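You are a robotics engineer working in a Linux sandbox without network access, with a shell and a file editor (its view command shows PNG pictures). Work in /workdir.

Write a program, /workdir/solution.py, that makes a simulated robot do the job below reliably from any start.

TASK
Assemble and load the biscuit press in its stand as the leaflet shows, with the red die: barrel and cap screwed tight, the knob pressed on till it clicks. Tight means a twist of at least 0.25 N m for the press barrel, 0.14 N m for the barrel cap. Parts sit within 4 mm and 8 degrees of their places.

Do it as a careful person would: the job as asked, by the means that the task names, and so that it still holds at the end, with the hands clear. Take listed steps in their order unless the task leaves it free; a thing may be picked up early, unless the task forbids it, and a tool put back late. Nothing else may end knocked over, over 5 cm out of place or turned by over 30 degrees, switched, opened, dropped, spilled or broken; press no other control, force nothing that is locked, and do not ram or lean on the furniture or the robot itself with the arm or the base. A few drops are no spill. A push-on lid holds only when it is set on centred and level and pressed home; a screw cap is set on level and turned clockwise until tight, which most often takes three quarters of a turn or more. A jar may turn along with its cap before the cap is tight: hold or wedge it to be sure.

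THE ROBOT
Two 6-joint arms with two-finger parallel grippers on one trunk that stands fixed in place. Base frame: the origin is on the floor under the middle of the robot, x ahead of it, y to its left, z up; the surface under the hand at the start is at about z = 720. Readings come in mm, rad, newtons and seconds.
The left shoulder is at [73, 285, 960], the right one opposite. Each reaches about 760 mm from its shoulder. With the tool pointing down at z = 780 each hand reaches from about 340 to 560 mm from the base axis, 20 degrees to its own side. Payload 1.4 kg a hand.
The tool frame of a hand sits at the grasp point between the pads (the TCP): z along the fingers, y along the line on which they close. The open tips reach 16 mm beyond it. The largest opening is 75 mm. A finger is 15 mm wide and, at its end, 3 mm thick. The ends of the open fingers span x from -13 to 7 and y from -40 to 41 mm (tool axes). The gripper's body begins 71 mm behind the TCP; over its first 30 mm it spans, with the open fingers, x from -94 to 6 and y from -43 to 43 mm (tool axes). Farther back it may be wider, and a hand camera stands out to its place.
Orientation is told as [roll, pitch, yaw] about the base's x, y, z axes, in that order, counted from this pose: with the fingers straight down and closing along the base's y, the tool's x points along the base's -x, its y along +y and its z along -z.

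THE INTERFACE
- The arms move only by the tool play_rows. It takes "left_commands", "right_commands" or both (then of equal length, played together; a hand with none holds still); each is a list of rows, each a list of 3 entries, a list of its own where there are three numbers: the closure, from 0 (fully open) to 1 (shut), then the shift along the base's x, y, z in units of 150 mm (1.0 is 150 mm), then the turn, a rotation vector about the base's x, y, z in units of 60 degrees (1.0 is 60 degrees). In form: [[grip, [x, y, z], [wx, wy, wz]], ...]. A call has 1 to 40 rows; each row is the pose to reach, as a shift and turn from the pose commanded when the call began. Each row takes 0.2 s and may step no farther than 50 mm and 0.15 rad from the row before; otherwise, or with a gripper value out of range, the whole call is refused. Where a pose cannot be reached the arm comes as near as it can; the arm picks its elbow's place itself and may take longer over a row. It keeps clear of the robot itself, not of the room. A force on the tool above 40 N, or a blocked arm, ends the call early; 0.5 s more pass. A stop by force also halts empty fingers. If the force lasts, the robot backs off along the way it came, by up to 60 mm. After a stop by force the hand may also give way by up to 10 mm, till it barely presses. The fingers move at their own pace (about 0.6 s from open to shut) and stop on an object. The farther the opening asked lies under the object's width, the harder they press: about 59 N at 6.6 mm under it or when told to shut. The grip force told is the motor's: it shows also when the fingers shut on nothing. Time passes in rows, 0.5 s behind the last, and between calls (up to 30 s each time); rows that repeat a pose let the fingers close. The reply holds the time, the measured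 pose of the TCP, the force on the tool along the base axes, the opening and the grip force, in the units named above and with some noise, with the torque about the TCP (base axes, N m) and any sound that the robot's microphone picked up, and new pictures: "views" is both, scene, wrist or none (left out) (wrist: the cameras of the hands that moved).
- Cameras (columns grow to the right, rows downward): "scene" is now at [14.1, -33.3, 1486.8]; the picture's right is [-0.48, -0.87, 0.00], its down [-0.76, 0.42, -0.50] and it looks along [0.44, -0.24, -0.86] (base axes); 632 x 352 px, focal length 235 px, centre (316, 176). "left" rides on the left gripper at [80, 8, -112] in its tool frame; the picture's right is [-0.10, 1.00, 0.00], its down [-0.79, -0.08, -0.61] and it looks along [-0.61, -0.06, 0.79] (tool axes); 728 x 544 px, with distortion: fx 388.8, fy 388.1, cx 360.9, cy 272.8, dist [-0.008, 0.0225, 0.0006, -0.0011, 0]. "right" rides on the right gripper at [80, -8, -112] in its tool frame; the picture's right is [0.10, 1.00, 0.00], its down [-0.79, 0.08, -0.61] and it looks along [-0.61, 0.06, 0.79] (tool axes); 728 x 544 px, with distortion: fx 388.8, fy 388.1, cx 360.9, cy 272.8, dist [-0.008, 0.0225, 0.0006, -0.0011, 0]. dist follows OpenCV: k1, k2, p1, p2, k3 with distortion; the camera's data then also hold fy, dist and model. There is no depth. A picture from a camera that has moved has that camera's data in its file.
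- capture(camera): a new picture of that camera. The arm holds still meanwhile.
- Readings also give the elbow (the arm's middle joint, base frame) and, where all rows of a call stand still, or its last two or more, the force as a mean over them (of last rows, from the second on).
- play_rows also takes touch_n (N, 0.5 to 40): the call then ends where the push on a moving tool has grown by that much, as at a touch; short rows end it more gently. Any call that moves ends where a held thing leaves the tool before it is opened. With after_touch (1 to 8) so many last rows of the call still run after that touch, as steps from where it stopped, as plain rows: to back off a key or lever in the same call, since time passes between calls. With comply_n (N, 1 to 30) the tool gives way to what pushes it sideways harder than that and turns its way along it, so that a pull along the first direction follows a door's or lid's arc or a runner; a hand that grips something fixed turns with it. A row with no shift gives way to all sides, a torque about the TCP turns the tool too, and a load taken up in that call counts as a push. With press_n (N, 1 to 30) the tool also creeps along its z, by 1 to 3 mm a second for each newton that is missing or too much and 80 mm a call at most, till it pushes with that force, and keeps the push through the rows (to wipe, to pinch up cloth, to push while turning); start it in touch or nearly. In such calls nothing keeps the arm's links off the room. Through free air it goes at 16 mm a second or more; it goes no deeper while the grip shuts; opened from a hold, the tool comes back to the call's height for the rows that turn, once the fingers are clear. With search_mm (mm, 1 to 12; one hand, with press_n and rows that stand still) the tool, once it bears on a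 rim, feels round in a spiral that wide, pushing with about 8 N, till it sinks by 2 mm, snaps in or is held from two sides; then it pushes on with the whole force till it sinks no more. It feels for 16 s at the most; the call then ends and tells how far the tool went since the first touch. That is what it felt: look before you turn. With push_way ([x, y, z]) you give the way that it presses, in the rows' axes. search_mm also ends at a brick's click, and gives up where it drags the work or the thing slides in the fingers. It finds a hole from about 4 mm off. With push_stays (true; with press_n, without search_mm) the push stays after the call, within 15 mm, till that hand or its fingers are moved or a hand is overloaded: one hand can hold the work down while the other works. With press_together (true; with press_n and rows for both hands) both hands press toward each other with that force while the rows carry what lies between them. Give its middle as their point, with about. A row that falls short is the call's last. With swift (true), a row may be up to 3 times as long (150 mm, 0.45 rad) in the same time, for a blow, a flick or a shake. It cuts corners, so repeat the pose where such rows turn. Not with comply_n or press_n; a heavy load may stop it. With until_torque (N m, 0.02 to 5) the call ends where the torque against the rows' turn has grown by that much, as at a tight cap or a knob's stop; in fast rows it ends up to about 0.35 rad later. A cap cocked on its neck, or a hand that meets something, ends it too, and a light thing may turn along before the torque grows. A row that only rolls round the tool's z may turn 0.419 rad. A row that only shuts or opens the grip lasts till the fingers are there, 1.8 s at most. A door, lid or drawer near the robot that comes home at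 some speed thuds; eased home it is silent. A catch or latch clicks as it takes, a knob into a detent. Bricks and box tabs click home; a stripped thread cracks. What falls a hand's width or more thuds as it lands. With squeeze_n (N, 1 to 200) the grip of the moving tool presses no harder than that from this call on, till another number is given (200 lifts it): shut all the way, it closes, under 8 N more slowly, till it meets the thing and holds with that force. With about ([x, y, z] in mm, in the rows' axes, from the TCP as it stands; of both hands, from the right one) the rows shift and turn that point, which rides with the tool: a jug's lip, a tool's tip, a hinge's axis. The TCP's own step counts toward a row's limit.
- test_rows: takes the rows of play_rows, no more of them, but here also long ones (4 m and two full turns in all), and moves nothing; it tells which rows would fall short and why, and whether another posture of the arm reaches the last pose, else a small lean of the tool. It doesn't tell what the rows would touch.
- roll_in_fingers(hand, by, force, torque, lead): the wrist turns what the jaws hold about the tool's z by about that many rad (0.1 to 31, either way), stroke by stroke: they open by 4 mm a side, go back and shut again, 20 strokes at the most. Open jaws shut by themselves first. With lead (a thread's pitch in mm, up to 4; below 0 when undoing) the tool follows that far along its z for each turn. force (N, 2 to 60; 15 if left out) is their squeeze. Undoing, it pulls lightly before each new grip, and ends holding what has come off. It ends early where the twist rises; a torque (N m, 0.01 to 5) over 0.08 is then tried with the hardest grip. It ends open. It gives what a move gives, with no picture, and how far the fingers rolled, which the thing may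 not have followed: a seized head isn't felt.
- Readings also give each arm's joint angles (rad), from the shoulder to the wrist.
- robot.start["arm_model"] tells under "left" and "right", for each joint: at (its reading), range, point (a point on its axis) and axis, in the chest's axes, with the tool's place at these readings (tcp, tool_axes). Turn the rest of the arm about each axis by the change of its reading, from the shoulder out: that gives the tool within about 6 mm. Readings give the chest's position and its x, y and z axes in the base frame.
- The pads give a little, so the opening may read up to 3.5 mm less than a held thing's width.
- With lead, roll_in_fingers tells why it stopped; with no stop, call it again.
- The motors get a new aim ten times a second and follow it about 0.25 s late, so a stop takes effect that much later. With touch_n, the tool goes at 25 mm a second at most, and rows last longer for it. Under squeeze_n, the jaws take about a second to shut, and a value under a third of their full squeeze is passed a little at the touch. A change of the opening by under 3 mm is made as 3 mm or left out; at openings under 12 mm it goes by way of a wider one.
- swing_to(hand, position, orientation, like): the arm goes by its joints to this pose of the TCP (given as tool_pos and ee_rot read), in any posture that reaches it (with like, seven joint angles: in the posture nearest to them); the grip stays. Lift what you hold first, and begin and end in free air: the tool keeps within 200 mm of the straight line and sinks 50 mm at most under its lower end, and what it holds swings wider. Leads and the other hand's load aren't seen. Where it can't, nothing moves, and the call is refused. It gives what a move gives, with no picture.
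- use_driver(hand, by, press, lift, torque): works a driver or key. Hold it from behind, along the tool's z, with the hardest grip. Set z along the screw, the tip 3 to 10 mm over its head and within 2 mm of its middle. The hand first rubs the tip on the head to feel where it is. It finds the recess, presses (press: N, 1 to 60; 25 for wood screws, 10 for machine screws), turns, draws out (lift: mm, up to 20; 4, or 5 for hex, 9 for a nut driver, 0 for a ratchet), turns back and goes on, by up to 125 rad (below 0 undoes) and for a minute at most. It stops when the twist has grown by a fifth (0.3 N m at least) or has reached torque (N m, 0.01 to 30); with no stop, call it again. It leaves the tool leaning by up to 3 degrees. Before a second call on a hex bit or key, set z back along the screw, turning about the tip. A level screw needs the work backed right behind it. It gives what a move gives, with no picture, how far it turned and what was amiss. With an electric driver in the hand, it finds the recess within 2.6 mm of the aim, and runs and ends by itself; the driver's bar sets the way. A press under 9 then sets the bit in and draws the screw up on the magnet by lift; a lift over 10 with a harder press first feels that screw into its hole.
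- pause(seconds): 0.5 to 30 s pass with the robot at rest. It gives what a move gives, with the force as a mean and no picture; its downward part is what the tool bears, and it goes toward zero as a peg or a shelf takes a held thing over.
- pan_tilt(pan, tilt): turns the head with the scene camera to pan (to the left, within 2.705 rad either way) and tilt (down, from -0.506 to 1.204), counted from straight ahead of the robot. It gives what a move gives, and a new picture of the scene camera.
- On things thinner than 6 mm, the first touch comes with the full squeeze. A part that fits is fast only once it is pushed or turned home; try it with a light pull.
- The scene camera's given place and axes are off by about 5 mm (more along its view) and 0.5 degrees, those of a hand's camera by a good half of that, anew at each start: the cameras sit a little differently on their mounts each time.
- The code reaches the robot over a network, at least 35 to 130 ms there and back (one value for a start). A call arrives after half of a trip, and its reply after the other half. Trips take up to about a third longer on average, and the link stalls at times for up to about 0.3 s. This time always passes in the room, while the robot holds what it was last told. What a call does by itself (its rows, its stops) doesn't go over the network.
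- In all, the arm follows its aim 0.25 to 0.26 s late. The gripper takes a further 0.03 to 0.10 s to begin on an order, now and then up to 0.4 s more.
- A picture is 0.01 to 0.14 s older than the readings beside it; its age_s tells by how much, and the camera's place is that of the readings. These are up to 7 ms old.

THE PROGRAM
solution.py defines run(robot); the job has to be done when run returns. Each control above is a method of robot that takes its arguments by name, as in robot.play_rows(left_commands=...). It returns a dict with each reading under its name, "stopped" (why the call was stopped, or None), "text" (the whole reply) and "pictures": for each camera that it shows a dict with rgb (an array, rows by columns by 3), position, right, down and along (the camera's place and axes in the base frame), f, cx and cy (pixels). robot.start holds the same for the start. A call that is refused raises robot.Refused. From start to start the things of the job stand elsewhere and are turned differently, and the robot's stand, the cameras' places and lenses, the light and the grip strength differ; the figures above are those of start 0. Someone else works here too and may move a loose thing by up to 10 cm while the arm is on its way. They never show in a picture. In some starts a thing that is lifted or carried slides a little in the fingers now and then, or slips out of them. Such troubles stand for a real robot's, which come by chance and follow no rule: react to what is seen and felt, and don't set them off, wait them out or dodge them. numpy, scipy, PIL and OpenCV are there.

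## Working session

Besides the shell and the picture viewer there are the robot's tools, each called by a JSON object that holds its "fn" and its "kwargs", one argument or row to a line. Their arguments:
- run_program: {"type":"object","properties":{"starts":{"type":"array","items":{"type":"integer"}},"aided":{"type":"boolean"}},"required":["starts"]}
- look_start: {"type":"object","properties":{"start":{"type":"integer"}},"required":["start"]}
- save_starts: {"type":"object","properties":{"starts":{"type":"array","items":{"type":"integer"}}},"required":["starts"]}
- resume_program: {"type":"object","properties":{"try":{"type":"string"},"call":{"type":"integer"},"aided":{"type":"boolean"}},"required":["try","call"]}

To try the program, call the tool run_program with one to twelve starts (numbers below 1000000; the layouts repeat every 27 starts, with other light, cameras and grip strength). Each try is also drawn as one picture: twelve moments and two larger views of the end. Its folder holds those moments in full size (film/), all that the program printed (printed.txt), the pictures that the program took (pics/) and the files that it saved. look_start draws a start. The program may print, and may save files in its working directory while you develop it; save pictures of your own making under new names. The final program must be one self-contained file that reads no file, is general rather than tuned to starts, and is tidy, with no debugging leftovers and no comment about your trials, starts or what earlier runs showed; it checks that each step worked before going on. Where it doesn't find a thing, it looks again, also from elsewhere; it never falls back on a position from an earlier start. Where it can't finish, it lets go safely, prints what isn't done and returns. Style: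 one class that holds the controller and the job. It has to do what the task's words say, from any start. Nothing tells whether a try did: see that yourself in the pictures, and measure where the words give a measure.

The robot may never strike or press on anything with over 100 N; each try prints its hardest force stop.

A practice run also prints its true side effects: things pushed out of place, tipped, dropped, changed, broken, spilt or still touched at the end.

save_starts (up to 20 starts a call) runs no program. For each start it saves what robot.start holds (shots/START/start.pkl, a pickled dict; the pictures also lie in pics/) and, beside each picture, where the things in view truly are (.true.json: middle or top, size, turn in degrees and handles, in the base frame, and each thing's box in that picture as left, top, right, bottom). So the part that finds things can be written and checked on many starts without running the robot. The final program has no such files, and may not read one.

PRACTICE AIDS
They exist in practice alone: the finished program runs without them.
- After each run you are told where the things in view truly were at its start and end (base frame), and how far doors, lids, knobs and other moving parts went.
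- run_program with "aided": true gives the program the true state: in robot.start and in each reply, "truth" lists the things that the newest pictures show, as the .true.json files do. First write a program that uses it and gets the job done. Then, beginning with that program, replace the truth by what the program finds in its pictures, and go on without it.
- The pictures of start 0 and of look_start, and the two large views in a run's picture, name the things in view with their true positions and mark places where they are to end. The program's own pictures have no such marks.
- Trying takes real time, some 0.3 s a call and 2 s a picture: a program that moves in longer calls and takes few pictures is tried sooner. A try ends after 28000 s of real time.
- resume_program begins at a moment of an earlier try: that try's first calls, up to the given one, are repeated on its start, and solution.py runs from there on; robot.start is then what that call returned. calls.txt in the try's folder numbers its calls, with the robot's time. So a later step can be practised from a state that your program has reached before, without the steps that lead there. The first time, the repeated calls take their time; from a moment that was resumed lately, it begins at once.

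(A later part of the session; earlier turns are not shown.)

```bash
cd /workdir && ls dev dev/src runs && wc -l dev/src/*
```

```text
dev:
__pycache__
ba.pkl
ba.py
base.py
build.py
cal1.py
ed.py
fake.py
fing.pkl
fing.py
geo.py
harness.py
kerr.py
kerr2.py
kerr3.py
kin.py
logs.py
main.py
ov.py
rl.py
sheet.py
src
t_board.py
t_filter.py
t_find.py
t_plan.py
truths.py
vis.py
x_survey.py

dev/src:
1_geometry.py
2_models.py
3_vision.py
4_filter.py
5_finding.py
6_motion.py
7_planning.py
8_job.py
9_run.py

runs:
003_start4
004_start18
005_start18
006_start18
007_start24
007_start3
007_start9
008_start3
008_start9
009_start1
009_start10
009_start15
009_start19
009_start22
009_start4
  186 dev/src/1_geometry.py
  154 dev/src/2_models.py
  228 dev/src/3_vision.py
  196 dev/src/4_filter.py
  137 dev/src/5_finding.py
  118 dev/src/6_motion.py
   84 dev/src/7_planning.py
  192 dev/src/8_job.py
    3 dev/src/9_run.py
 1298 total
```

```bash
cd /workdir/dev && cat src/1_geometry.py src/2_models.py
```

```text
"""Assemble and load the biscuit press: ring, red die, barrel, dough, plunger, cap, knob.

Every picture is matched against edge models of the parts. One Kalman filter holds the poses
of the parts together with the errors of both arms and of the cameras, so the robot calibrates
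itself while it works. Grasps and paths are planned against the filter's world. Lengths are in
mm, angles in rad; a pose is a 4 x 4 matrix, and most helpers also take stacks of poses.
"""
from itertools import product
from types import SimpleNamespace as Record

import cv2
import numpy as np
from numpy.linalg import inv, norm, solve
from scipy.spatial import ConvexHull
from scipy.spatial.transform import Rotation

cv2.setNumThreads(1)

DEG = np.pi / 180
X, Y, Z = np.eye(3)


# ---------------------------------------------------------------- poses

def pose(shift=(0, 0, 0), turn=(0, 0, 0)):
    """The pose with this shift and rotation vector."""
    shift, turn = np.broadcast_arrays(np.asarray(shift, float), np.asarray(turn, float))
    out = np.zeros(shift.shape[:-1] + (4, 4))
    matrices = Rotation.from_rotvec(turn.reshape(-1, 3).copy()).as_matrix()
    out[..., :3, :3] = matrices.reshape(shift.shape + (3,))
    out[..., :3, 3] = shift
    out[..., 3, 3] = 1
    return out


def spin(axis, angle):
    return pose(turn=np.multiply.outer(angle, axis))


def slide(axis, length):
    return pose(np.multiply.outer(length, axis))


def nudge(step):
    """The pose of a six-vector: shift, then rotation vector."""
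    return pose(step[..., :3], step[..., 3:])


def twist(frame):
    """The six-vector of a pose; undoes nudge."""
    return np.concatenate([frame[..., :3, 3], Rotation.from_matrix(frame[..., :3, :3]).as_rotvec()], -1)


def carry(frame, points):
    """Points of a frame, expressed in its parent."""
    return points @ frame[..., :3, :3].swapaxes(-1, -2) + frame[..., None, :3, 3]


def adjoint(frame):
    """Matrix that expresses a small motion of a frame in its parent's coordinates."""
    out = np.zeros((6, 6))
    out[:3, :3] = out[3:, 3:] = frame[:3, :3]
    out[:3, 3:] = np.cross(frame[:3, 3], frame[:3, :3].T).T
    return out


def spread(shift, turn):
    """Covariance of a pose from standard deviations in mm and degrees."""
    return np.diag(np.r_[np.ones(3) * shift, np.ones(3) * turn * DEG] ** 2)


def lean(frame):
    """Angle between a frame's z axis and the vertical."""
    return np.arccos(np.clip(frame[..., 2, 2], -1, 1))


# ---------------------------------------------------------------- arms

SIDE = {"left": 1, "right": -1}
FINGERS_DOWN = spin(Y, np.pi)
JOINT_OFFSETS = [(0, 0, 0), (20, 0, 0), (0, 0, 264), (245, 0, 60), (0, 0, -74), (0, 0, 0)]
JOINT_AXES = np.array([Z, Y, Y, Y, X, Z])
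JOINT_ZEROS = np.array([0, 0, -np.pi / 2, -np.pi / 2, 0, 0])
JOINT_MIN = np.array([-2.0, -1.535, 0.35, -1.535, -1.535, -2.059])
JOINT_MAX = np.array([2.0, 2.059, 3.054, 1.535, 1.535, 2.059])
JOINT_FLEX = np.array([0, 0.04, 0.02, 0.45, 1.0, 0]) * DEG     # per N m of load
SHOULDER_PLAY = 0.12 * DEG
TOOL = pose((-44, 0, -166.3)) @ FINGERS_DOWN
LINK_MASSES = [(1, (0, 0, 132), 1.5), (2, (122, 0, 30), 1.0), (3, (0, 0, -37), 0.8),
               (5, (0, 0, -41), 0.7), (5, (-124, 0, -55), 0.1)]    # joint, centre, kg


def shoulder(hand):
    return np.array([60, 300.0 * SIDE[hand], 960])


def joint_frames(hand, joints, errors=None):
    """Poses of the six joints after their turns; errors are extra poses ahead of each joint."""
    frame, frames = pose(shoulder(hand)), []
    for j in range(6):
        frame = frame @ pose(JOINT_OFFSETS[j])
        if errors is not None:
            frame = frame @ errors[j]
        frame = frame @ spin(JOINT_AXES[j], joints[..., j] + JOINT_ZEROS[j])
        frames.append(frame)
    return frames


def forward(hand, joints):
    """Tool pose of the ideal arm, as the robot reads and is commanded."""
    return joint_frames(hand, joints)[-1] @ TOOL


def backward(hand, tool):
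    """Joint angles of the ideal arm for a tool pose; out of reach, the elbow leaves its range."""
    flange = tool @ inv(TOOL)
    wrist = flange[..., :3, 3] - shoulder(hand)
    swing = np.arctan2(wrist[..., 1], wrist[..., 0])
    rest = spin(Z, -swing) @ flange
    pitch = np.arctan2(rest[..., 0, 2], rest[..., 2, 2])
    out = np.hypot(wrist[..., 0], wrist[..., 1]) - 20 + 74 * np.sin(pitch)
    up = wrist[..., 2] + 74 * np.cos(pitch)
    upper, fore = 264, np.hypot(245, 60)
    bend = np.arccos(np.clip((out**2 + up**2 - upper**2 - fore**2) / (2 * upper * fore), -1, 1))
    lift = np.arctan2(out, up) - np.arctan2(fore * np.sin(bend), upper + fore * np.cos(bend))
    elbow = bend + np.arctan2(60, 245)
    return np.stack([swing, lift, elbow, pitch + np.pi - lift - elbow,
                     np.arcsin(np.clip(-rest[..., 1, 2], -1, 1)),
                     np.arctan2(rest[..., 1, 0], rest[..., 1, 1])], -1)


def joint_room(joints):
    """Angle left to the nearest joint limit."""
    return np.minimum(joints - JOINT_MIN, JOINT_MAX - joints).min(-1)


def sag(hand, joints):
    """How far the arm's own weight bends each joint beyond its reading."""
    frames, torque = joint_frames(hand, joints), np.zeros(np.shape(joints))
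    for link, centre, mass in LINK_MASSES:
        centre = frames[link][..., :3, :] @ (*centre, 1)
        for j in range(1, link + 1):
            arm, axis = centre - frames[j][..., :3, 3], frames[j][..., :3, :3] @ JOINT_AXES[j]
            torque[..., j] += 9.81e-3 * mass * (arm[..., 0] * axis[..., 1] - arm[..., 1] * axis[..., 0])
    return torque * JOINT_FLEX


def finger_hulls(width):
    """Corner points of the convex pieces of the gripper, in the tool frame."""
    tip = [(5.5, 0, 16), (5.9, 2.6, 16.3), (-8.2, 0, 15), (-8.2, 2.6, 15)]
    middle = [(6, 0, -11.5), (6.1, 7.4, -11.5), (-31, 0, -11.5), (-31, 4, -11.5)]
    root = [(6.4, 0, -50), (6.4, 23.2, -50), (-64, 0, -50), (-64, 20, -50)]
    plate = list(product((-94, 9), (-3, 25), (-72, -60)))
    pieces = [(np.array(piece, float) + (0, width / 2, 0)) * (1, side, 1)
              for piece in (tip + middle, middle + root, root + plate) for side in (1, -1)]
    return pieces + [np.array(list(product((-94, 9), (-44, 44), (-101, -60))), float)]


def hand_balls(width):
    """Balls (x, y, z, radius) that fill the gripper, its camera and the wrist."""
    finger = [(3.7, 1.5, 14.5, 1.7), (-1.5, 1.5, 14.2, 1.7), (-6.6, 1.5, 13.5, 1.7)]
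    for z, thick, back in ((8, 4, -14), (0, 5.4, -21), (-11, 7.4, -31), (-23, 12, -41),
                           (-36, 17, -52), (-52, 23, -68)):
        finger += [(x, thick / 2, z, thick / 2) for x in np.linspace(6 - thick / 2, back + thick / 2, 4)]
    finger += [(x, y, -68, 7) for x in np.linspace(-88, 3, 6) for y in (2, 18)]
    finger = np.array(finger) + (0, width / 2, 0, 0)
    body = [(x, y, -80, 16) for x in np.linspace(-80, -8, 4) for y in (-29, 0, 29)]
    body += [(-44, 0, -120, 42), (-44, 0, -166, 42), (20, 0, -125, 22), (50, 0, -130, 22), (87, 0, -120, 33)]
    return np.vstack([finger, finger * (1, -1, 1, 1), body])


def forearm(frames):
    """Centres of balls along the forearm and the wrist."""
    elbow, wrist = frames[2][..., None, :3, 3], frames[3][..., None, :3, 3]
    return wrist + np.linspace(0, 1, 5)[:, None] * (elbow - wrist)


def other_hand(hand):
    return "left" if hand == "right" else "right"


def between(route, *counts):
    """Postures along the legs of a route, so many on each leg."""
    counts = np.broadcast_to(counts, len(route) - 1)
    return np.vstack([np.linspace(a, b, n, endpoint=False) for a, b, n in zip(route, route[1:], counts)] + [route[-1]])


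# ---------------------------------------------------------------- models

BOARD_TOP, TABLE_TOP = 730.0, 720.0
BOARD_HALF = np.array([360.0, 140.0])


def outline(corners, z):
    """The sides of a level polygon as line segments."""
    return [((*a, z), (*b, z)) for a, b in zip(corners, np.roll(corners, -1, 0))]


def rectangle(x0, x1, y0, y1):
    return [(x0, y0), (x1, y0), (x1, y1), (x0, y1)]


def prism(corners, z0, z1):
    return [(*corner, z) for corner in corners for z in (z0, z1)]


def rings(*circles, count=8):
    """Points on level circles (radius, z) round the z axis."""
    angles = np.arange(count) * 2 * np.pi / count
    return np.vstack([np.c_[r * np.cos(angles), r * np.sin(angles), np.full(count, z)] for r, z in circles])


def along(lines, step):
    """Points and tangents spaced along line segments."""
    points, tangents = [np.zeros((0, 3))], [np.zeros((0, 3))]
    for a, b in np.array(lines, float):
        count = max(1, int(norm(b - a) / step))
        points.append(a + np.outer((np.arange(count) + 0.5) / count, b - a))
        tangents.append(np.tile((b - a) / norm(b - a), (count, 1)))
    return np.vstack(points), np.vstack(tangents)


def model(circles=(), lines=(), walls=(), tubes=(), hulls=(), tints=(), step=2.0, **more):
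    """A thing in its own frame (z up from its foot).

    circles (r, z), lines (a, b) and the sides of walls (r, z0, z1) show as edges in a picture;
    tubes (inner r, outer r, z0, z1) and convex hulls are its solid; tints pair a colour with
    points that show it.
    """
    points, tangents = along(lines, step)
    for r, z in circles:
        circle = rings((r, z), count=int(2 * np.pi * r / step))
        points, tangents = np.vstack([points, circle]), np.vstack([tangents, np.cross(Z, circle) / r])
    skin = [rings((r, z0), (r, (z0 + z1) / 2), (r, z1), count=12) for _, r, z0, z1 in tubes]
    skin = np.vstack(skin + [np.array(hull, float) for hull in hulls] or [points])
    planes = [np.unique(ConvexHull(hull).equations.round(5), axis=0) for hull in hulls]
    centre = (skin.min(0) + skin.max(0)) / 2
    return Record(points=points, tangents=tangents, walls=walls, tubes=tubes, planes=planes, tints=tints,
                  skin=skin, centre=centre, size=norm(skin - centre, axis=1).max(), **more)


def board_model():
    top = rectangle(-359.6, 359.6, -139.6, 139.6)
    inner, outer = (along(outline(rectangle(-360 - d, 360 + d, -140 - d, 140 + d), 0), 50)[0] for d in (-14, 12))
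    return model(lines=outline(top, -0.9), hulls=[prism(top, -10, -0.9)], step=6,
                 tints=[("pale", inner), ("dim", outer)])


def stand_model():
    base = rectangle(-74.15, 74.15, -54.4, 54.4)
    block = np.array([(47.8, 4.9), (47.8, 33.7), (10, 33.7), (34.6, 4.9)])
    blocks = [block * signs for signs in product((1, -1), repeat=2)]
    lines = outline(base, 0.5) + outline(base, 15.5)
    lines += [side for corners in blocks for z in (16.55, 28) for side in outline(corners, z)]
    return model(lines=lines, hulls=[prism(base, 0, 15.5)] + [prism(b, 16.55, 28) for b in blocks], step=3,
                 tints=[("dim", np.array(list(product((-65, -30, 30, 65), (-45, -18, 18, 45), (15,)))))],
                 rests=(0,))


def ring_model():
    wings = [rectangle(side * 28.5, side * 43.6, -3.7, 3.7) for side in (1, -1)]
    lines = [side for wing in wings for z in (0.3, 15.8) for side in outline(wing, z)[:3]]
    lines += [((*corner, 0.3), (*corner, 15.8)) for wing in wings for corner in wing[1:3]]
    return model(circles=[(28.62, 24.3), (26.33, 24.3), (28.7, 0.3), (18, 5), (25.4, 5)], lines=lines,
                 walls=[(29, 1, 23)], tubes=[(26.3, 28.6, 0.3, 24.3), (18, 28, 0.3, 5)],
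                 hulls=[prism(wing, 0.3, 15.8) for wing in wings],
                 tints=[("steel", rings((27, 12), (20, 3)))], rests=(0, 90, 180))


def die_model(colour):
    return model(circles=[(23.93, 7.9), (23.68, 0.75)], walls=[(24, 2, 6)], tubes=[(0, 23.7, 0, 7.9)],
                 tints=[(colour, rings((20, 6), (4, 8)))], rests=(0,))


MODELS = {
    "board": board_model(),
    "stand": stand_model(),
    "green die": die_model("green"),
    "yellow die": die_model("yellow"),
    "die": die_model("red"),
    "knob": model(circles=[(17.5, 25.8), (17.7, 16.2), (11.5, 0.3)], walls=[(17.8, 17, 24), (11.7, 1, 14)],
                  tubes=[(0, 17.5, 16.2, 25.8), (0, 11.5, 0, 16.2), (0, 10, 25.8, 28.5)],
                  tints=[("red", rings((14, 21), (7, 8)))], rests=(0, 75, 90, 180)),
    "dough": model(circles=[(18.6, 69.6), (19.4, 1.2)], walls=[(20, 3, 67)], tubes=[(0, 18.6, 0, 69.6), (0, 19.9, 4, 66)],
                   tints=[("yellow", rings((15, 8), (15, 35), (15, 62), count=6))], rests=(0, 90)),
    "cap": model(circles=[(28.9, 18.7), (28.7, 0.2), (6.9, 19)], walls=[(28.9, 2, 17)],
                 tubes=[(0, 28.7, 0.2, 18.7)], tints=[("dark", rings((24, 5), (20, 15)))], rests=(0, 90, 180)),
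    "barrel": model(circles=[(24.47, 0), (24.47, 99.7), (21.5, 0), (21.5, 99.7), (26.8, 44.9), (26.8, 74.9)],
                    walls=[(24.6, 3, 43), (24.6, 77, 97), (27, 47, 73)],
                    tubes=[(21.5, 24.47, 0, 99.7), (21.5, 26.8, 44.9, 74.9)],
                    tints=[("dark", rings((10, 56), (10, 64), count=6))], rests=(0, 90, 180)),
    "ring": ring_model(),
    "plunger": model(circles=[(20.26, 12.1), (20.5, 0.3), (3, 66.3)], walls=[(20.7, 1, 11), (4.9, 14, 62)],
                     tubes=[(0, 20.26, 0.3, 12.1), (0, 4.9, 12.1, 63), (0, 3, 63, 66.3)],
                     tints=[("steel", rings((16, 8), (1, 45)))], rests=(0, 90, 106)),
}

# The counters behind and to the right of the work table, and what stands on them, in the board's frame.
SURROUNDINGS = model(hulls=[prism(rectangle(-900, 900, 235, 900), -300, 145),
                            prism(rectangle(-900, 900, 285, 900), 0, 420),
                            prism(rectangle(390, 900, -120, 900), -300, 145),
                            prism(rectangle(460, 900, -120, 900), 0, 220)])


def finger_model(width):
    """The fingers' edges as their own camera sees them."""
    chains = np.array([[(5.9, 2.6, 16.3), (6.1, 7.4, -11.5), (6.35, 23.2, -50)],
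                       [(5, 0, 15.9), (-8.2, 0, 14.8), (-44, 1.6, -28.4)]]) + (0, width / 2, 0)
    return model(lines=[chain[i:i + 2] * (1, side, 1) for chain in chains for i in (0, 1) for side in (1, -1)])


def distance(shape, points):
    """Lower bound of the distance from points (in the shape's frame) to its solid; negative inside."""
    out = np.full(points.shape[:-1], np.inf)
    radius, z = np.hypot(points[..., 0], points[..., 1]), points[..., 2]
    for _, outer, z0, z1 in shape.tubes:
        out = np.minimum(out, np.maximum(radius - outer, np.maximum(z0 - z, z - z1)))
    for planes in shape.planes:
        out = np.minimum(out, (points @ planes[:, :3].T + planes[:, 3]).max(-1))
    return out


def hidden(shape, points, eye, skin=0.25):
    """Which of the points the shape hides from the eye; all in the shape's frame."""
    rays, out = eye - points, np.zeros(len(points), bool)
    a = (rays[:, :2] ** 2).sum(1) + 1e-12
    b, c = (points[:, :2] * rays[:, :2]).sum(1), (points[:, :2] ** 2).sum(1)
    with np.errstate(all="ignore"):
        for inner, outer, z0, z1 in shape.tubes:
            ends = (np.array([[z0 + skin], [z1 - skin]]) - points[:, 2]) / rays[:, 2]
            first, last = np.maximum(ends.min(0), 0), np.minimum(ends.max(0), 1)
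            t = np.array([first, last, np.clip(-b / a, first, last)])
            radius = np.sqrt(a * t * t + 2 * b * t + c)
            out |= (first < last) & (radius[2] < outer - skin) & (radius.max(0) > inner + skin * (inner > 0))
        for planes in shape.planes:
            rate = rays @ planes[:, :3].T
            t = -(points @ planes[:, :3].T + planes[:, 3] + skin) / rate
            out |= np.where(rate < 0, t, 0).max(1).clip(0) < np.where(rate >= 0, t, 1).min(1).clip(None, 1)
    return out
```

```bash
cd /workdir/dev && cat src/3_vision.py src/4_filter.py
```

```text
# ---------------------------------------------------------------- pictures

def ramp(values, low, high):
    return np.clip((values - low) / (high - low), 0, 1)


def make_view(picture):
    """A picture with its lens, gradients and colour classes; free marks the usable pixels."""
    image = cv2.GaussianBlur(picture["rgb"].astype(np.float32), (0, 0), 0.7)
    red, green, blue = cv2.split(image)
    bright = np.maximum(np.maximum(red, green), blue) + 10
    level = bright / np.percentile(np.minimum(green, red), 92)
    tints = {"red": ramp((red - np.maximum(green, blue)) / bright, 0.25, 0.4),
             "green": ramp((green - np.maximum(red, blue)) / bright, 0.04, 0.14)}
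    tints["yellow"] = ramp((np.minimum(red, green) - blue) / bright, 0.16, 0.26) * (1 - tints["red"])
    plain = 1 - np.maximum.reduce(list(tints.values()))
    tints.update(dark=ramp(level, 0.62, 0.45) * plain, dim=ramp(level, 0.9, 0.7),
                 steel=ramp(level, 0.25, 0.45) * plain, pale=ramp(level, 0.6, 0.8))
    return Record(dx=cv2.Sobel(image, -1, 1, 0, scale=1 / 8), dy=cv2.Sobel(image, -1, 0, 1, scale=1 / 8),
                  focal=np.float32([picture["f"], picture.get("fy", picture["f"])]),
                  centre=np.float32([picture["cx"], picture["cy"]]),
                  lens=np.float32(picture.get("dist", np.zeros(5))),
                  free=np.ones(red.shape, np.uint8), tints=tints, flows={}, ahead=None, seen={})


def camera_pose(picture):
    axes = np.array([picture["right"], picture["down"], picture["along"]], float).T
    return pose(picture["position"], Rotation.from_matrix(axes).as_rotvec())


def project(view, points):
    """Pixels of points in the camera's frame."""
    depth = np.maximum(points[..., 2], 1)
    x, y = points[..., 0] / depth, points[..., 1] / depth
    k1, k2, p1, p2, _ = view.lens
    r = np.minimum(x * x + y * y, 3)
    gain = 1 + r * (k1 + r * k2) + 2 * (p1 * y + p2 * x).clip(-0.01, 0.01)
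    return np.stack([x * gain + p2 * r, y * gain + p1 * r], -1) * view.focal + view.centre


def sample(image, pixels):
    """Image values at an (m, n, 2) array of pixels; zero outside."""
    return cv2.remap(image, np.float32(pixels).clip(-9, 9999), None, cv2.INTER_LINEAR)


def cover(view, free, points):
    """Clear the mask where a convex piece lies, given by its corners in the camera's frame."""
    if points[:, 2].min() > 5:
        corners = cv2.convexHull(project(view, points).round().astype(np.int32))
        cv2.fillConvexPoly(free, corners, 0)
        cv2.polylines(free, [corners], True, 0, 5)


def flow(view, blur):
    """Edge directions as doubled-angle vectors of about unit length, blurred."""
    if blur not in view.flows:
        if blur:
            view.flows[blur] = cv2.GaussianBlur(flow(view, 0), (0, 0), blur)
        else:
            xx, yy, xy = (view.dx**2).mean(2), (view.dy**2).mean(2), (view.dx * view.dy).mean(2)
            weight = view.free / (xx + yy + 6 + cv2.GaussianBlur(xx + yy, (0, 0), 3))
            view.flows[blur] = np.dstack([(xx - yy) * weight, 2 * xy * weight])
    return view.flows[blur]


def edges(shape, eye):
    """Edge points and tangents of a shape that it does not itself hide from the eye."""
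    sides = []
    for r, z0, z1 in shape.walls:
        opening = np.arccos(r / max(r, np.hypot(eye[0], eye[1])))
        for angle in np.arctan2(eye[1], eye[0]) + np.array([opening, -opening]):
            sides.append([(r * np.cos(angle), r * np.sin(angle), z) for z in (z0, z1)])
    points, tangents = (np.vstack(pair) for pair in zip((shape.points, shape.tangents), along(sides, 2)))
    shown = ~hidden(shape, points, eye)
    return points[shown], tangents[shown]


def sight(view, shape, frame, others):
    """The edges of a shape at a pose (camera frame) that the picture can show."""
    points, tangents = edges(shape, inv(frame)[:3, 3])
    seen = carry(frame, points)
    pixels = project(view, seen)
    shown = (seen[:, 2] > 30) & (pixels > 3).all(1) & (pixels < np.array(view.free.shape[::-1]) - 4).all(1)
    free = sample(view.free, pixels[None])[0] > 0
    shown &= free if view.ahead is None else free | (seen @ view.ahead[:3] + view.ahead[3] > 0)
    for other, other_frame in others:
        back = inv(other_frame)
        shown[shown] = ~hidden(other, carry(back, seen[shown]), back[:3, 3], -0.3)
    return points[shown], tangents[shown]


def image_normals(view, frame, points, tangents):
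    pixels = project(view, carry(frame, points))
    way = project(view, carry(frame, points + 0.1 * tangents)) - pixels
    return pixels, way[:, ::-1] * (-1, 1) / (norm(way, axis=1, keepdims=True) + 1e-9)


def thin(points, tangents, most):
    keep = np.linspace(0, len(points) - 1, min(most, len(points))).astype(int)
    return points[keep], tangents[keep]


def colour_votes(view, shape, frames, free):
    """For each pose: the summed colour agreement of the shape's tint points, and how many show."""
    agree, shown = np.zeros((2, len(frames)))
    for tint, points in shape.tints:
        pixels = project(view, carry(np.float32(frames), np.float32(points)))
        usable = sample(free, pixels)
        agree += (sample(view.tints[tint], pixels) * usable).sum(1)
        shown += usable.sum(1)
    return agree, shown


def edge_votes(view, frames, middle, points, tangents, blur, free):
    """For poses near a middle one: the summed edge agreement of the points, and how many show."""
    x, y = image_normals(view, middle, points, tangents)[1].T
    pixels = project(view, carry(np.float32(frames), np.float32(points)))
    found, usable = sample(flow(view, blur), pixels), sample(free, pixels)
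    return (found[..., 0] * usable) @ (x * x - y * y) + (found[..., 1] * usable) @ (2 * x * y), usable.sum(1)


def pixel_slopes(view, frame, points, normals):
    """How a small motion of the frame moves each point's pixel along its normal."""
    seen = carry(frame, points)
    pull = normals * view.focal / seen[:, 2:]
    pull = np.c_[pull, -(pull * seen[:, :2]).sum(1) / seen[:, 2]] @ frame[:3, :3]
    return np.c_[pull, np.cross(points, pull)]


def anneal(view, shape, guess, cov, others):
    """Coarse pose search: ever narrower random draws from the prior, kept by edges and colour."""
    points, tangents = thin(*sight(view, shape, guess, others), 110)
    if len(points) < 12:
        return guess
    root = np.linalg.cholesky(cov)
    slopes = pixel_slopes(view, guess, points, image_normals(view, guess, points, tangents)[1])
    doubt = np.sqrt(((slopes @ root) ** 2).sum(1).mean())
    chance, best, width = np.random.default_rng(0), np.zeros((1, 6)), 1.3
    while doubt * width > 1.2:
        count = int(np.clip(150 * doubt * width, 600, 6000))
        draws = np.vstack([best, best[chance.integers(len(best), size=count)]
                           + width * chance.standard_normal((count, 6))])
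        frames = guess @ nudge(draws @ root.T)
        blur = 4 if doubt * width > 14 else 2.5 if doubt * width > 5 else 1.2
        score = edge_votes(view, frames, frames[0], points, tangents, blur, view.free)[0] / len(points)
        agree, shown = colour_votes(view, shape, frames, view.free)
        score *= (agree + 2) / (shown + 2) * np.exp(-0.004 * (draws**2).sum(1))
        best, width = draws[np.argsort(-score)[:25]], width * 0.4
    return guess @ nudge(root @ best[0])


def edge_offsets(view, pixels, normals, reach):
    """The three strongest edges across each pixel's normal: their offsets and weights."""
    steps = np.arange(-reach - 1, reach + 1.01, 0.5)
    line = pixels[:, None] + steps[:, None] * normals[:, None]
    dx, dy = sample(view.dx, line), sample(view.dy, line)
    x, y = normals[:, 0, None, None], normals[:, 1, None, None]
    across, aside = (np.sqrt((g**2).mean(2)) for g in (dx * x + dy * y, dy * x - dx * y))
    before, here, after = across[:, :-2], across[:, 1:-1], across[:, 2:]
    peak = (here > before) & (here >= after) & (here > 1.2) & (aside[:, 1:-1] < 0.5 * here + 0.3)
    offsets = steps[1:-1] + 0.25 * (before - after) / np.minimum(before - 2 * here + after, -1e-6)
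    order = np.argsort(-here * peak, 1)[:, :3]
    return np.take_along_axis(offsets * peak, order, 1), np.take_along_axis(ramp(here, 0, 8) * peak, order, 1)


def fit(view, shape, guess, cov, others=()):
    """Fit a shape to a picture from a prior pose (camera frame); None if too little of it shows."""
    prior, frame = inv(cov), anneal(view, shape, guess, cov, others)
    for reach, scale in ((4, 2), (3, 1.2), (2, 0.7)):
        points, tangents = sight(view, shape, frame, others)
        if len(points) < 16:
            return None
        pixels, normals = image_normals(view, frame, points, tangents)
        offsets, strengths = edge_offsets(view, pixels, normals, reach)
        slopes, rows = pixel_slopes(view, frame, points, normals), np.arange(len(points))
        for _ in range(4):
            misses = offsets - ((project(view, carry(frame, points)) - pixels) * normals).sum(1)[:, None]
            weights = strengths / (1 + (misses / scale) ** 2) ** 2
            miss, weight = misses[rows, weights.argmax(1)], weights.max(1)
            information = prior + slopes.T @ (slopes * weight[:, None])
            pull = slopes.T @ (weight * miss) - prior @ twist(inv(guess) @ frame)
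            frame = frame @ nudge(solve(information, pull))
    step = twist(inv(guess) @ frame)
    agree, shown = colour_votes(view, shape, frame[None], view.free)
    support = np.mean((abs(miss) < 1) * ramp(weight, 0, 0.25)) * (agree[0] + 3) / (shown[0] + 3)
    return Record(frame=frame, cov=inv(information), count=len(points), support=support,
                  surprise=step @ prior @ step)


def in_view(view, point, margin=90):
    """Whether a point of the camera's frame lies in or near the picture."""
    pixel = project(view, point)
    return point[2] > 40 and (pixel > -margin).all() and (pixel < np.array(view.free.shape[::-1]) + margin).all()


def shortlist(shape, views, masks, groups, tile=120.0, count=8):
    """The most promising distinct poses among groups of candidates (turn, positions), over all views."""
    scores, poses = [np.zeros(0)], [np.zeros((0, 4, 4))]
    for turn, spots in groups:
        tiles = np.floor(spots[:, :2] / tile) @ (1, 1000)
        for key in np.unique(tiles):
            frames = pose(spots[tiles == key]) @ turn
            middle = pose(spots[tiles == key].mean(0)) @ turn
            usable = [(view, inv(view.eye), free) for view, free in zip(views, masks)
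                      if in_view(view, (inv(view.eye) @ middle)[:3, 3])]
            usable = sorted(usable, key=lambda entry: norm((entry[1] @ middle)[:3, 3]))[:4]
            agree, shown = sum((np.array(colour_votes(view, shape, back @ frames, free))
                                for view, back, free in usable), np.zeros((2, len(frames))))
            colour = agree / (shown + 1)
            frames, colour = frames[colour > 0.45], colour[colour > 0.45]
            if len(frames):
                agree, shown = sum(np.array(edge_votes(
                    view, back @ frames, back @ middle, *thin(*edges(shape, inv(back @ middle)[:3, 3]), 60),
                    2.0, free)) for view, back, free in usable)
                scores.append(agree / (shown + 40) * colour)
                poses.append(frames)
    poses, best = np.vstack(poses)[np.argsort(-np.concatenate(scores))], []
    while len(poses) and len(best) < count:
        best.append(poses[0])
        poses = poses[(norm(poses[:, :3, 3] - best[-1][:3, 3], axis=1) > 14)
                      | (poses[:, :3, 2] @ best[-1][:3, 2] < 0.7)]
    return best


def grid(*axes):
    return np.stack(np.meshgrid(*axes, indexing="ij"), -1).reshape(-1, len(axes))


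# ---------------------------------------------------------------- the robot and its job

LINK_DOUBT = [spread(2, 0.35 + 1.1 * axis) for axis in JOINT_AXES]
GOOD_SUPPORT = 0.35       # share of a model's edges that a picture must show to confirm a pose
FOUND_SUPPORT = 0.40      # the same for a thing that is searched for
SIGHT_LINE = np.array([-0.36, 0, 0.93])     # from a hand's camera past its fingertips
FLOOR_BONUS = 10.0        # well-known flat surfaces may be approached this much closer
PAD = np.array([-1.0, 0, 11])               # the spot of the finger pads that meets a part's axis
TIP_CORNERS = np.array([(5.5, 16.0), (-8.2, 15.0)]) - PAD[::2]
GRASP_TILTS = np.r_[np.arange(-60, 61, 7.5), -135, -90, 90, 135, 180] * DEG
GRASP_TURNS = np.arange(0, 360, 15) * DEG
BACK_OFF = 60.0
RELAY_COST = 3.0
SHAKE = np.array([0.4, 0.7, -0.6, 0.6, 0.6, 0.6]) * DEG
SHAKE_FADE = np.array([1, -0.85, 0.7, -0.6, 0.5, -0.4, 0.3, -0.2, 0])

# The leaflet's steps. Heights are those of the part's foot over the foot of its base: where it
# first could touch (entry), where it is let go (release) and where it ends (seat). On the part,
# the fingertips reach down to tip; from the side or from below they take it at middle.
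JOB = {
    "ring": Record(base="stand", entry=28, release=16, seat=16, width=58, tip=13.5, middle=12, squeeze=60),
    "die": Record(base="ring", entry=24.3, release=21, seat=5, width=48, tip=3.5, middle=4.5, squeeze=20),
    "barrel": Record(base="ring", entry=24.3, release=14, seat=14, width=54, tip=48, middle=60, squeeze=60),
    "dough": Record(base="barrel", entry=100, release=42, seat=0, width=40, tip=60, middle=35, squeeze=4),
    "plunger": Record(base="barrel", entry=100, release=70, seat=70, width=10, tip=40, middle=40, squeeze=30),
    "cap": Record(base="barrel", entry=137, release=88, seat=88, width=58, tip=4, middle=9.5, squeeze=40),
    "knob": Record(base="plunger", entry=66.3, release=51, seat=51, width=36, tip=13, middle=18, squeeze=60),
}
TIGHT = {"barrel": 0.25, "cap": 0.14}       # N m
REVERSIBLE = ("die", "dough")


def grasps(name):
    """Tool poses in a part's frame, by tilt against its axis and by turn about it."""
    part = JOB[name]
    drops = (np.c_[np.sin(GRASP_TILTS), np.cos(GRASP_TILTS)] @ TIP_CORNERS.T).max(1)
    heights = np.where(abs(GRASP_TILTS) < 61 * DEG, part.tip + drops, part.middle)
    tilted = slide(Z, heights) @ spin(Y, -GRASP_TILTS) @ FINGERS_DOWN @ pose(-PAD)
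    return spin(Z, GRASP_TURNS) @ tilted[:, None]


def open_width(name):
    return min(75, JOB[name].width + 22)


def grip_doubt(frame, shift, turn):
    """Covariance of a part at this pose in the tool: it can slide and turn between the pads."""
    local = adjoint(inv(frame) @ pose(PAD))
    own = spread(0.01, (0.01, 0.01, 0.5 * turn))
    return local @ spread((shift, 0.4, shift), (0.6, turn, 0.6)) @ local.T + own


class BiscuitPress:
    """Sees, plans and moves, and with that does the job."""

    def __init__(self, robot):
        self.robot = robot
        self.reply = robot.start
        self.joints = {hand: backward(hand, self.reading(hand)) for hand in SIDE}
        self.play = dict.fromkeys(SIDE, 0.0)
        self.command = {hand: self.reading(hand) for hand in SIDE}
        self.opening = {hand: robot.start[hand + "_gripper_width"] for hand in SIDE}
        self.views = []
        links = [*range(6), "tool", "jitter", "camera"]
        names = [*product(SIDE, links), "scene", *MODELS]
        self.slots = {name: slice(6 * i, 6 * i + 6) for i, name in enumerate(names)}
        self.cov = np.zeros((6 * len(names), 6 * len(names)))
        self.frames, self.parents = {}, {}
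        for hand in SIDE:
            for j in range(6):
                self.believe((hand, j), pose(), LINK_DOUBT[j])
            self.believe((hand, "tool"), pose(), spread(0.7, 0.2))
            self.believe((hand, "jitter"), pose(), spread(0.2, 0.04))
            mount = inv(self.reading(hand)) @ camera_pose(robot.start["pictures"][hand])
            self.believe((hand, "camera"), mount, spread((2, 2, 4), 0.2), hand)

    # ------------------------------------------------------------ the filter

    def believe(self, name, frame, cov, parent=None):
        """Start a frame afresh at this pose in its parent."""
        slot = self.slots[name]
        self.frames[name], self.parents[name] = frame, parent
        self.cov[slot, :] = self.cov[:, slot] = 0
        self.cov[slot, slot] = cov

    def loosen(self, name, cov):
        self.cov[self.slots[name], self.slots[name]] += cov

    def attach(self, name, parent, cov):
        """Let a thing ride with another parent from where it is now."""
        self.believe(name, inv(self.world(parent)) @ self.world(name), cov, parent)

    def things(self):
        return [name for name in MODELS if name in self.frames]

    def held(self, hand):
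        return next((name for name in self.things() if self.parents[name] == hand), None)

    def true_arm(self, hand, joints):
        """Bent joint angles, joint frames and tool pose of the real arm at these readings."""
        bent = joints + sag(hand, joints)
        bent[..., 0] += self.play[hand]
        frames = joint_frames(hand, bent, [self.frames[hand, j] for j in range(6)])
        return bent, frames, frames[-1] @ TOOL @ self.frames[hand, "tool"] @ self.frames[hand, "jitter"]

    def aim(self, hand, tool):
        """The joint readings at which the real tool has this pose."""
        joints = backward(hand, tool)
        for _ in range(3):
            joints = backward(hand, tool @ inv(self.true_arm(hand, joints)[2]) @ forward(hand, joints))
        return joints

    def chain(self, name):
        """The world pose of a frame or hand, and the filter's frames it hangs on with theirs."""
        if name in SIDE:
            bent, frames, tool = self.true_arm(name, self.joints[name])
            links = [((name, j), frames[j] @ spin(JOINT_AXES[j], -bent[j] - JOINT_ZEROS[j])) for j in range(6)]
            return tool, links + [((name, "tool"), tool), ((name, "jitter"), tool)]
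        base, links = self.chain(self.parents[name]) if self.parents[name] else (pose(), [])
        frame = base @ self.frames[name]
        return frame, links + [(name, frame)]

    def world(self, name):
        return self.chain(name)[0]

    def relative(self, camera, name):
        """A thing's pose in a camera's frame, and how it changes with the filter's state."""
        (eye, eye_links), (frame, links) = self.chain(camera), self.chain(name)
        slope = np.zeros((6, len(self.cov)))
        for sign, group in ((1, links), (-1, eye_links)):
            for link, link_frame in group:
                slope[:, self.slots[link]] += sign * adjoint(inv(frame) @ link_frame)
        return inv(eye) @ frame, slope

    def measure(self, view, name, shape=None):
        """Fit a thing in the newest picture; a convincing fit corrects all that it depends on."""
        shape = shape or MODELS[name]
        guess, slope = self.relative(view.camera, name)
        cov = slope @ self.cov @ slope.T + spread(0.12, 0.12 / shape.size / DEG)
        result = fit(view, shape, guess, cov, self.occluders(self.world(view.camera), name))
        if result is None:
            return None
        result.good = result.support > GOOD_SUPPORT and result.surprise < 40
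        if result.good:
            gain = self.cov @ solve(cov, slope).T
            for _ in range(2):
                step = gain @ twist(inv(self.relative(view.camera, name)[0]) @ result.frame)
                for link, frame in self.frames.items():
                    self.frames[link] = frame @ nudge(step[self.slots[link]])
            self.cov -= gain @ (cov - result.cov) @ gain.T
            self.cov = (self.cov + self.cov.T) / 2
        view.seen[name] = result
        return result

    def occluders(self, eye, name):
        """The other things, with their poses in the frame of a camera."""
        return [(MODELS[other], inv(eye) @ self.world(other)) for other in self.things()
                if other not in (name, "board") and name not in SIDE]

    def study(self, hand, picture, fingers=False):
        """Take a hand camera's picture into the filter."""
        view = make_view(picture)
        view.camera = (hand, "camera")
        width = self.reply[hand + "_gripper_width"]
        swing = adjoint(inv(self.world(hand)) @ pose(shoulder(hand)))[:, 5] * 0.6 * SHOULDER_PLAY
        jitter = spread(0.4, 0.15) if self.held(hand) else spread(0.2, 0.04)
        self.believe((hand, "jitter"), pose(), jitter + np.outer(swing, swing))
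        if fingers:
            self.measure(view, hand, finger_model(width))
        mount = self.frames[hand, "camera"]
        for piece in finger_hulls(width):
            cover(view, view.free, carry(inv(mount), piece))
        view.ahead, view.flows = mount[0] - (0, 0, 0, 10), {}
        for name in sorted(self.things(), key=lambda name: (name != "stand", name != "board")):
            if self.parents[name] not in SIDE or self.parents[name] == hand:
                self.measure(view, name)
        board, slope = self.relative(view.camera, "board")
        view.eye, view.doubt = inv(board), slope @ self.cov @ slope.T
        self.views = self.views[-11:] + [view]
        return view

    def reading(self, hand):
        turn = Rotation.from_euler("xyz", self.reply[hand + "_ee_rot"]).as_rotvec()
        return pose(self.reply[hand + "_tool_pos"], turn) @ FINGERS_DOWN

    def note(self, reply):
        """Take in the robot's reply."""
        self.reply = reply
        for hand in SIDE:
            joints = backward(hand, self.reading(hand))
            slack = self.play[hand] - 0.42 * (joints[0] - self.joints[hand][0])
            self.play[hand] = np.clip(slack, -SHOULDER_PLAY, SHOULDER_PLAY)
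            self.joints[hand] = joints
        return reply
```

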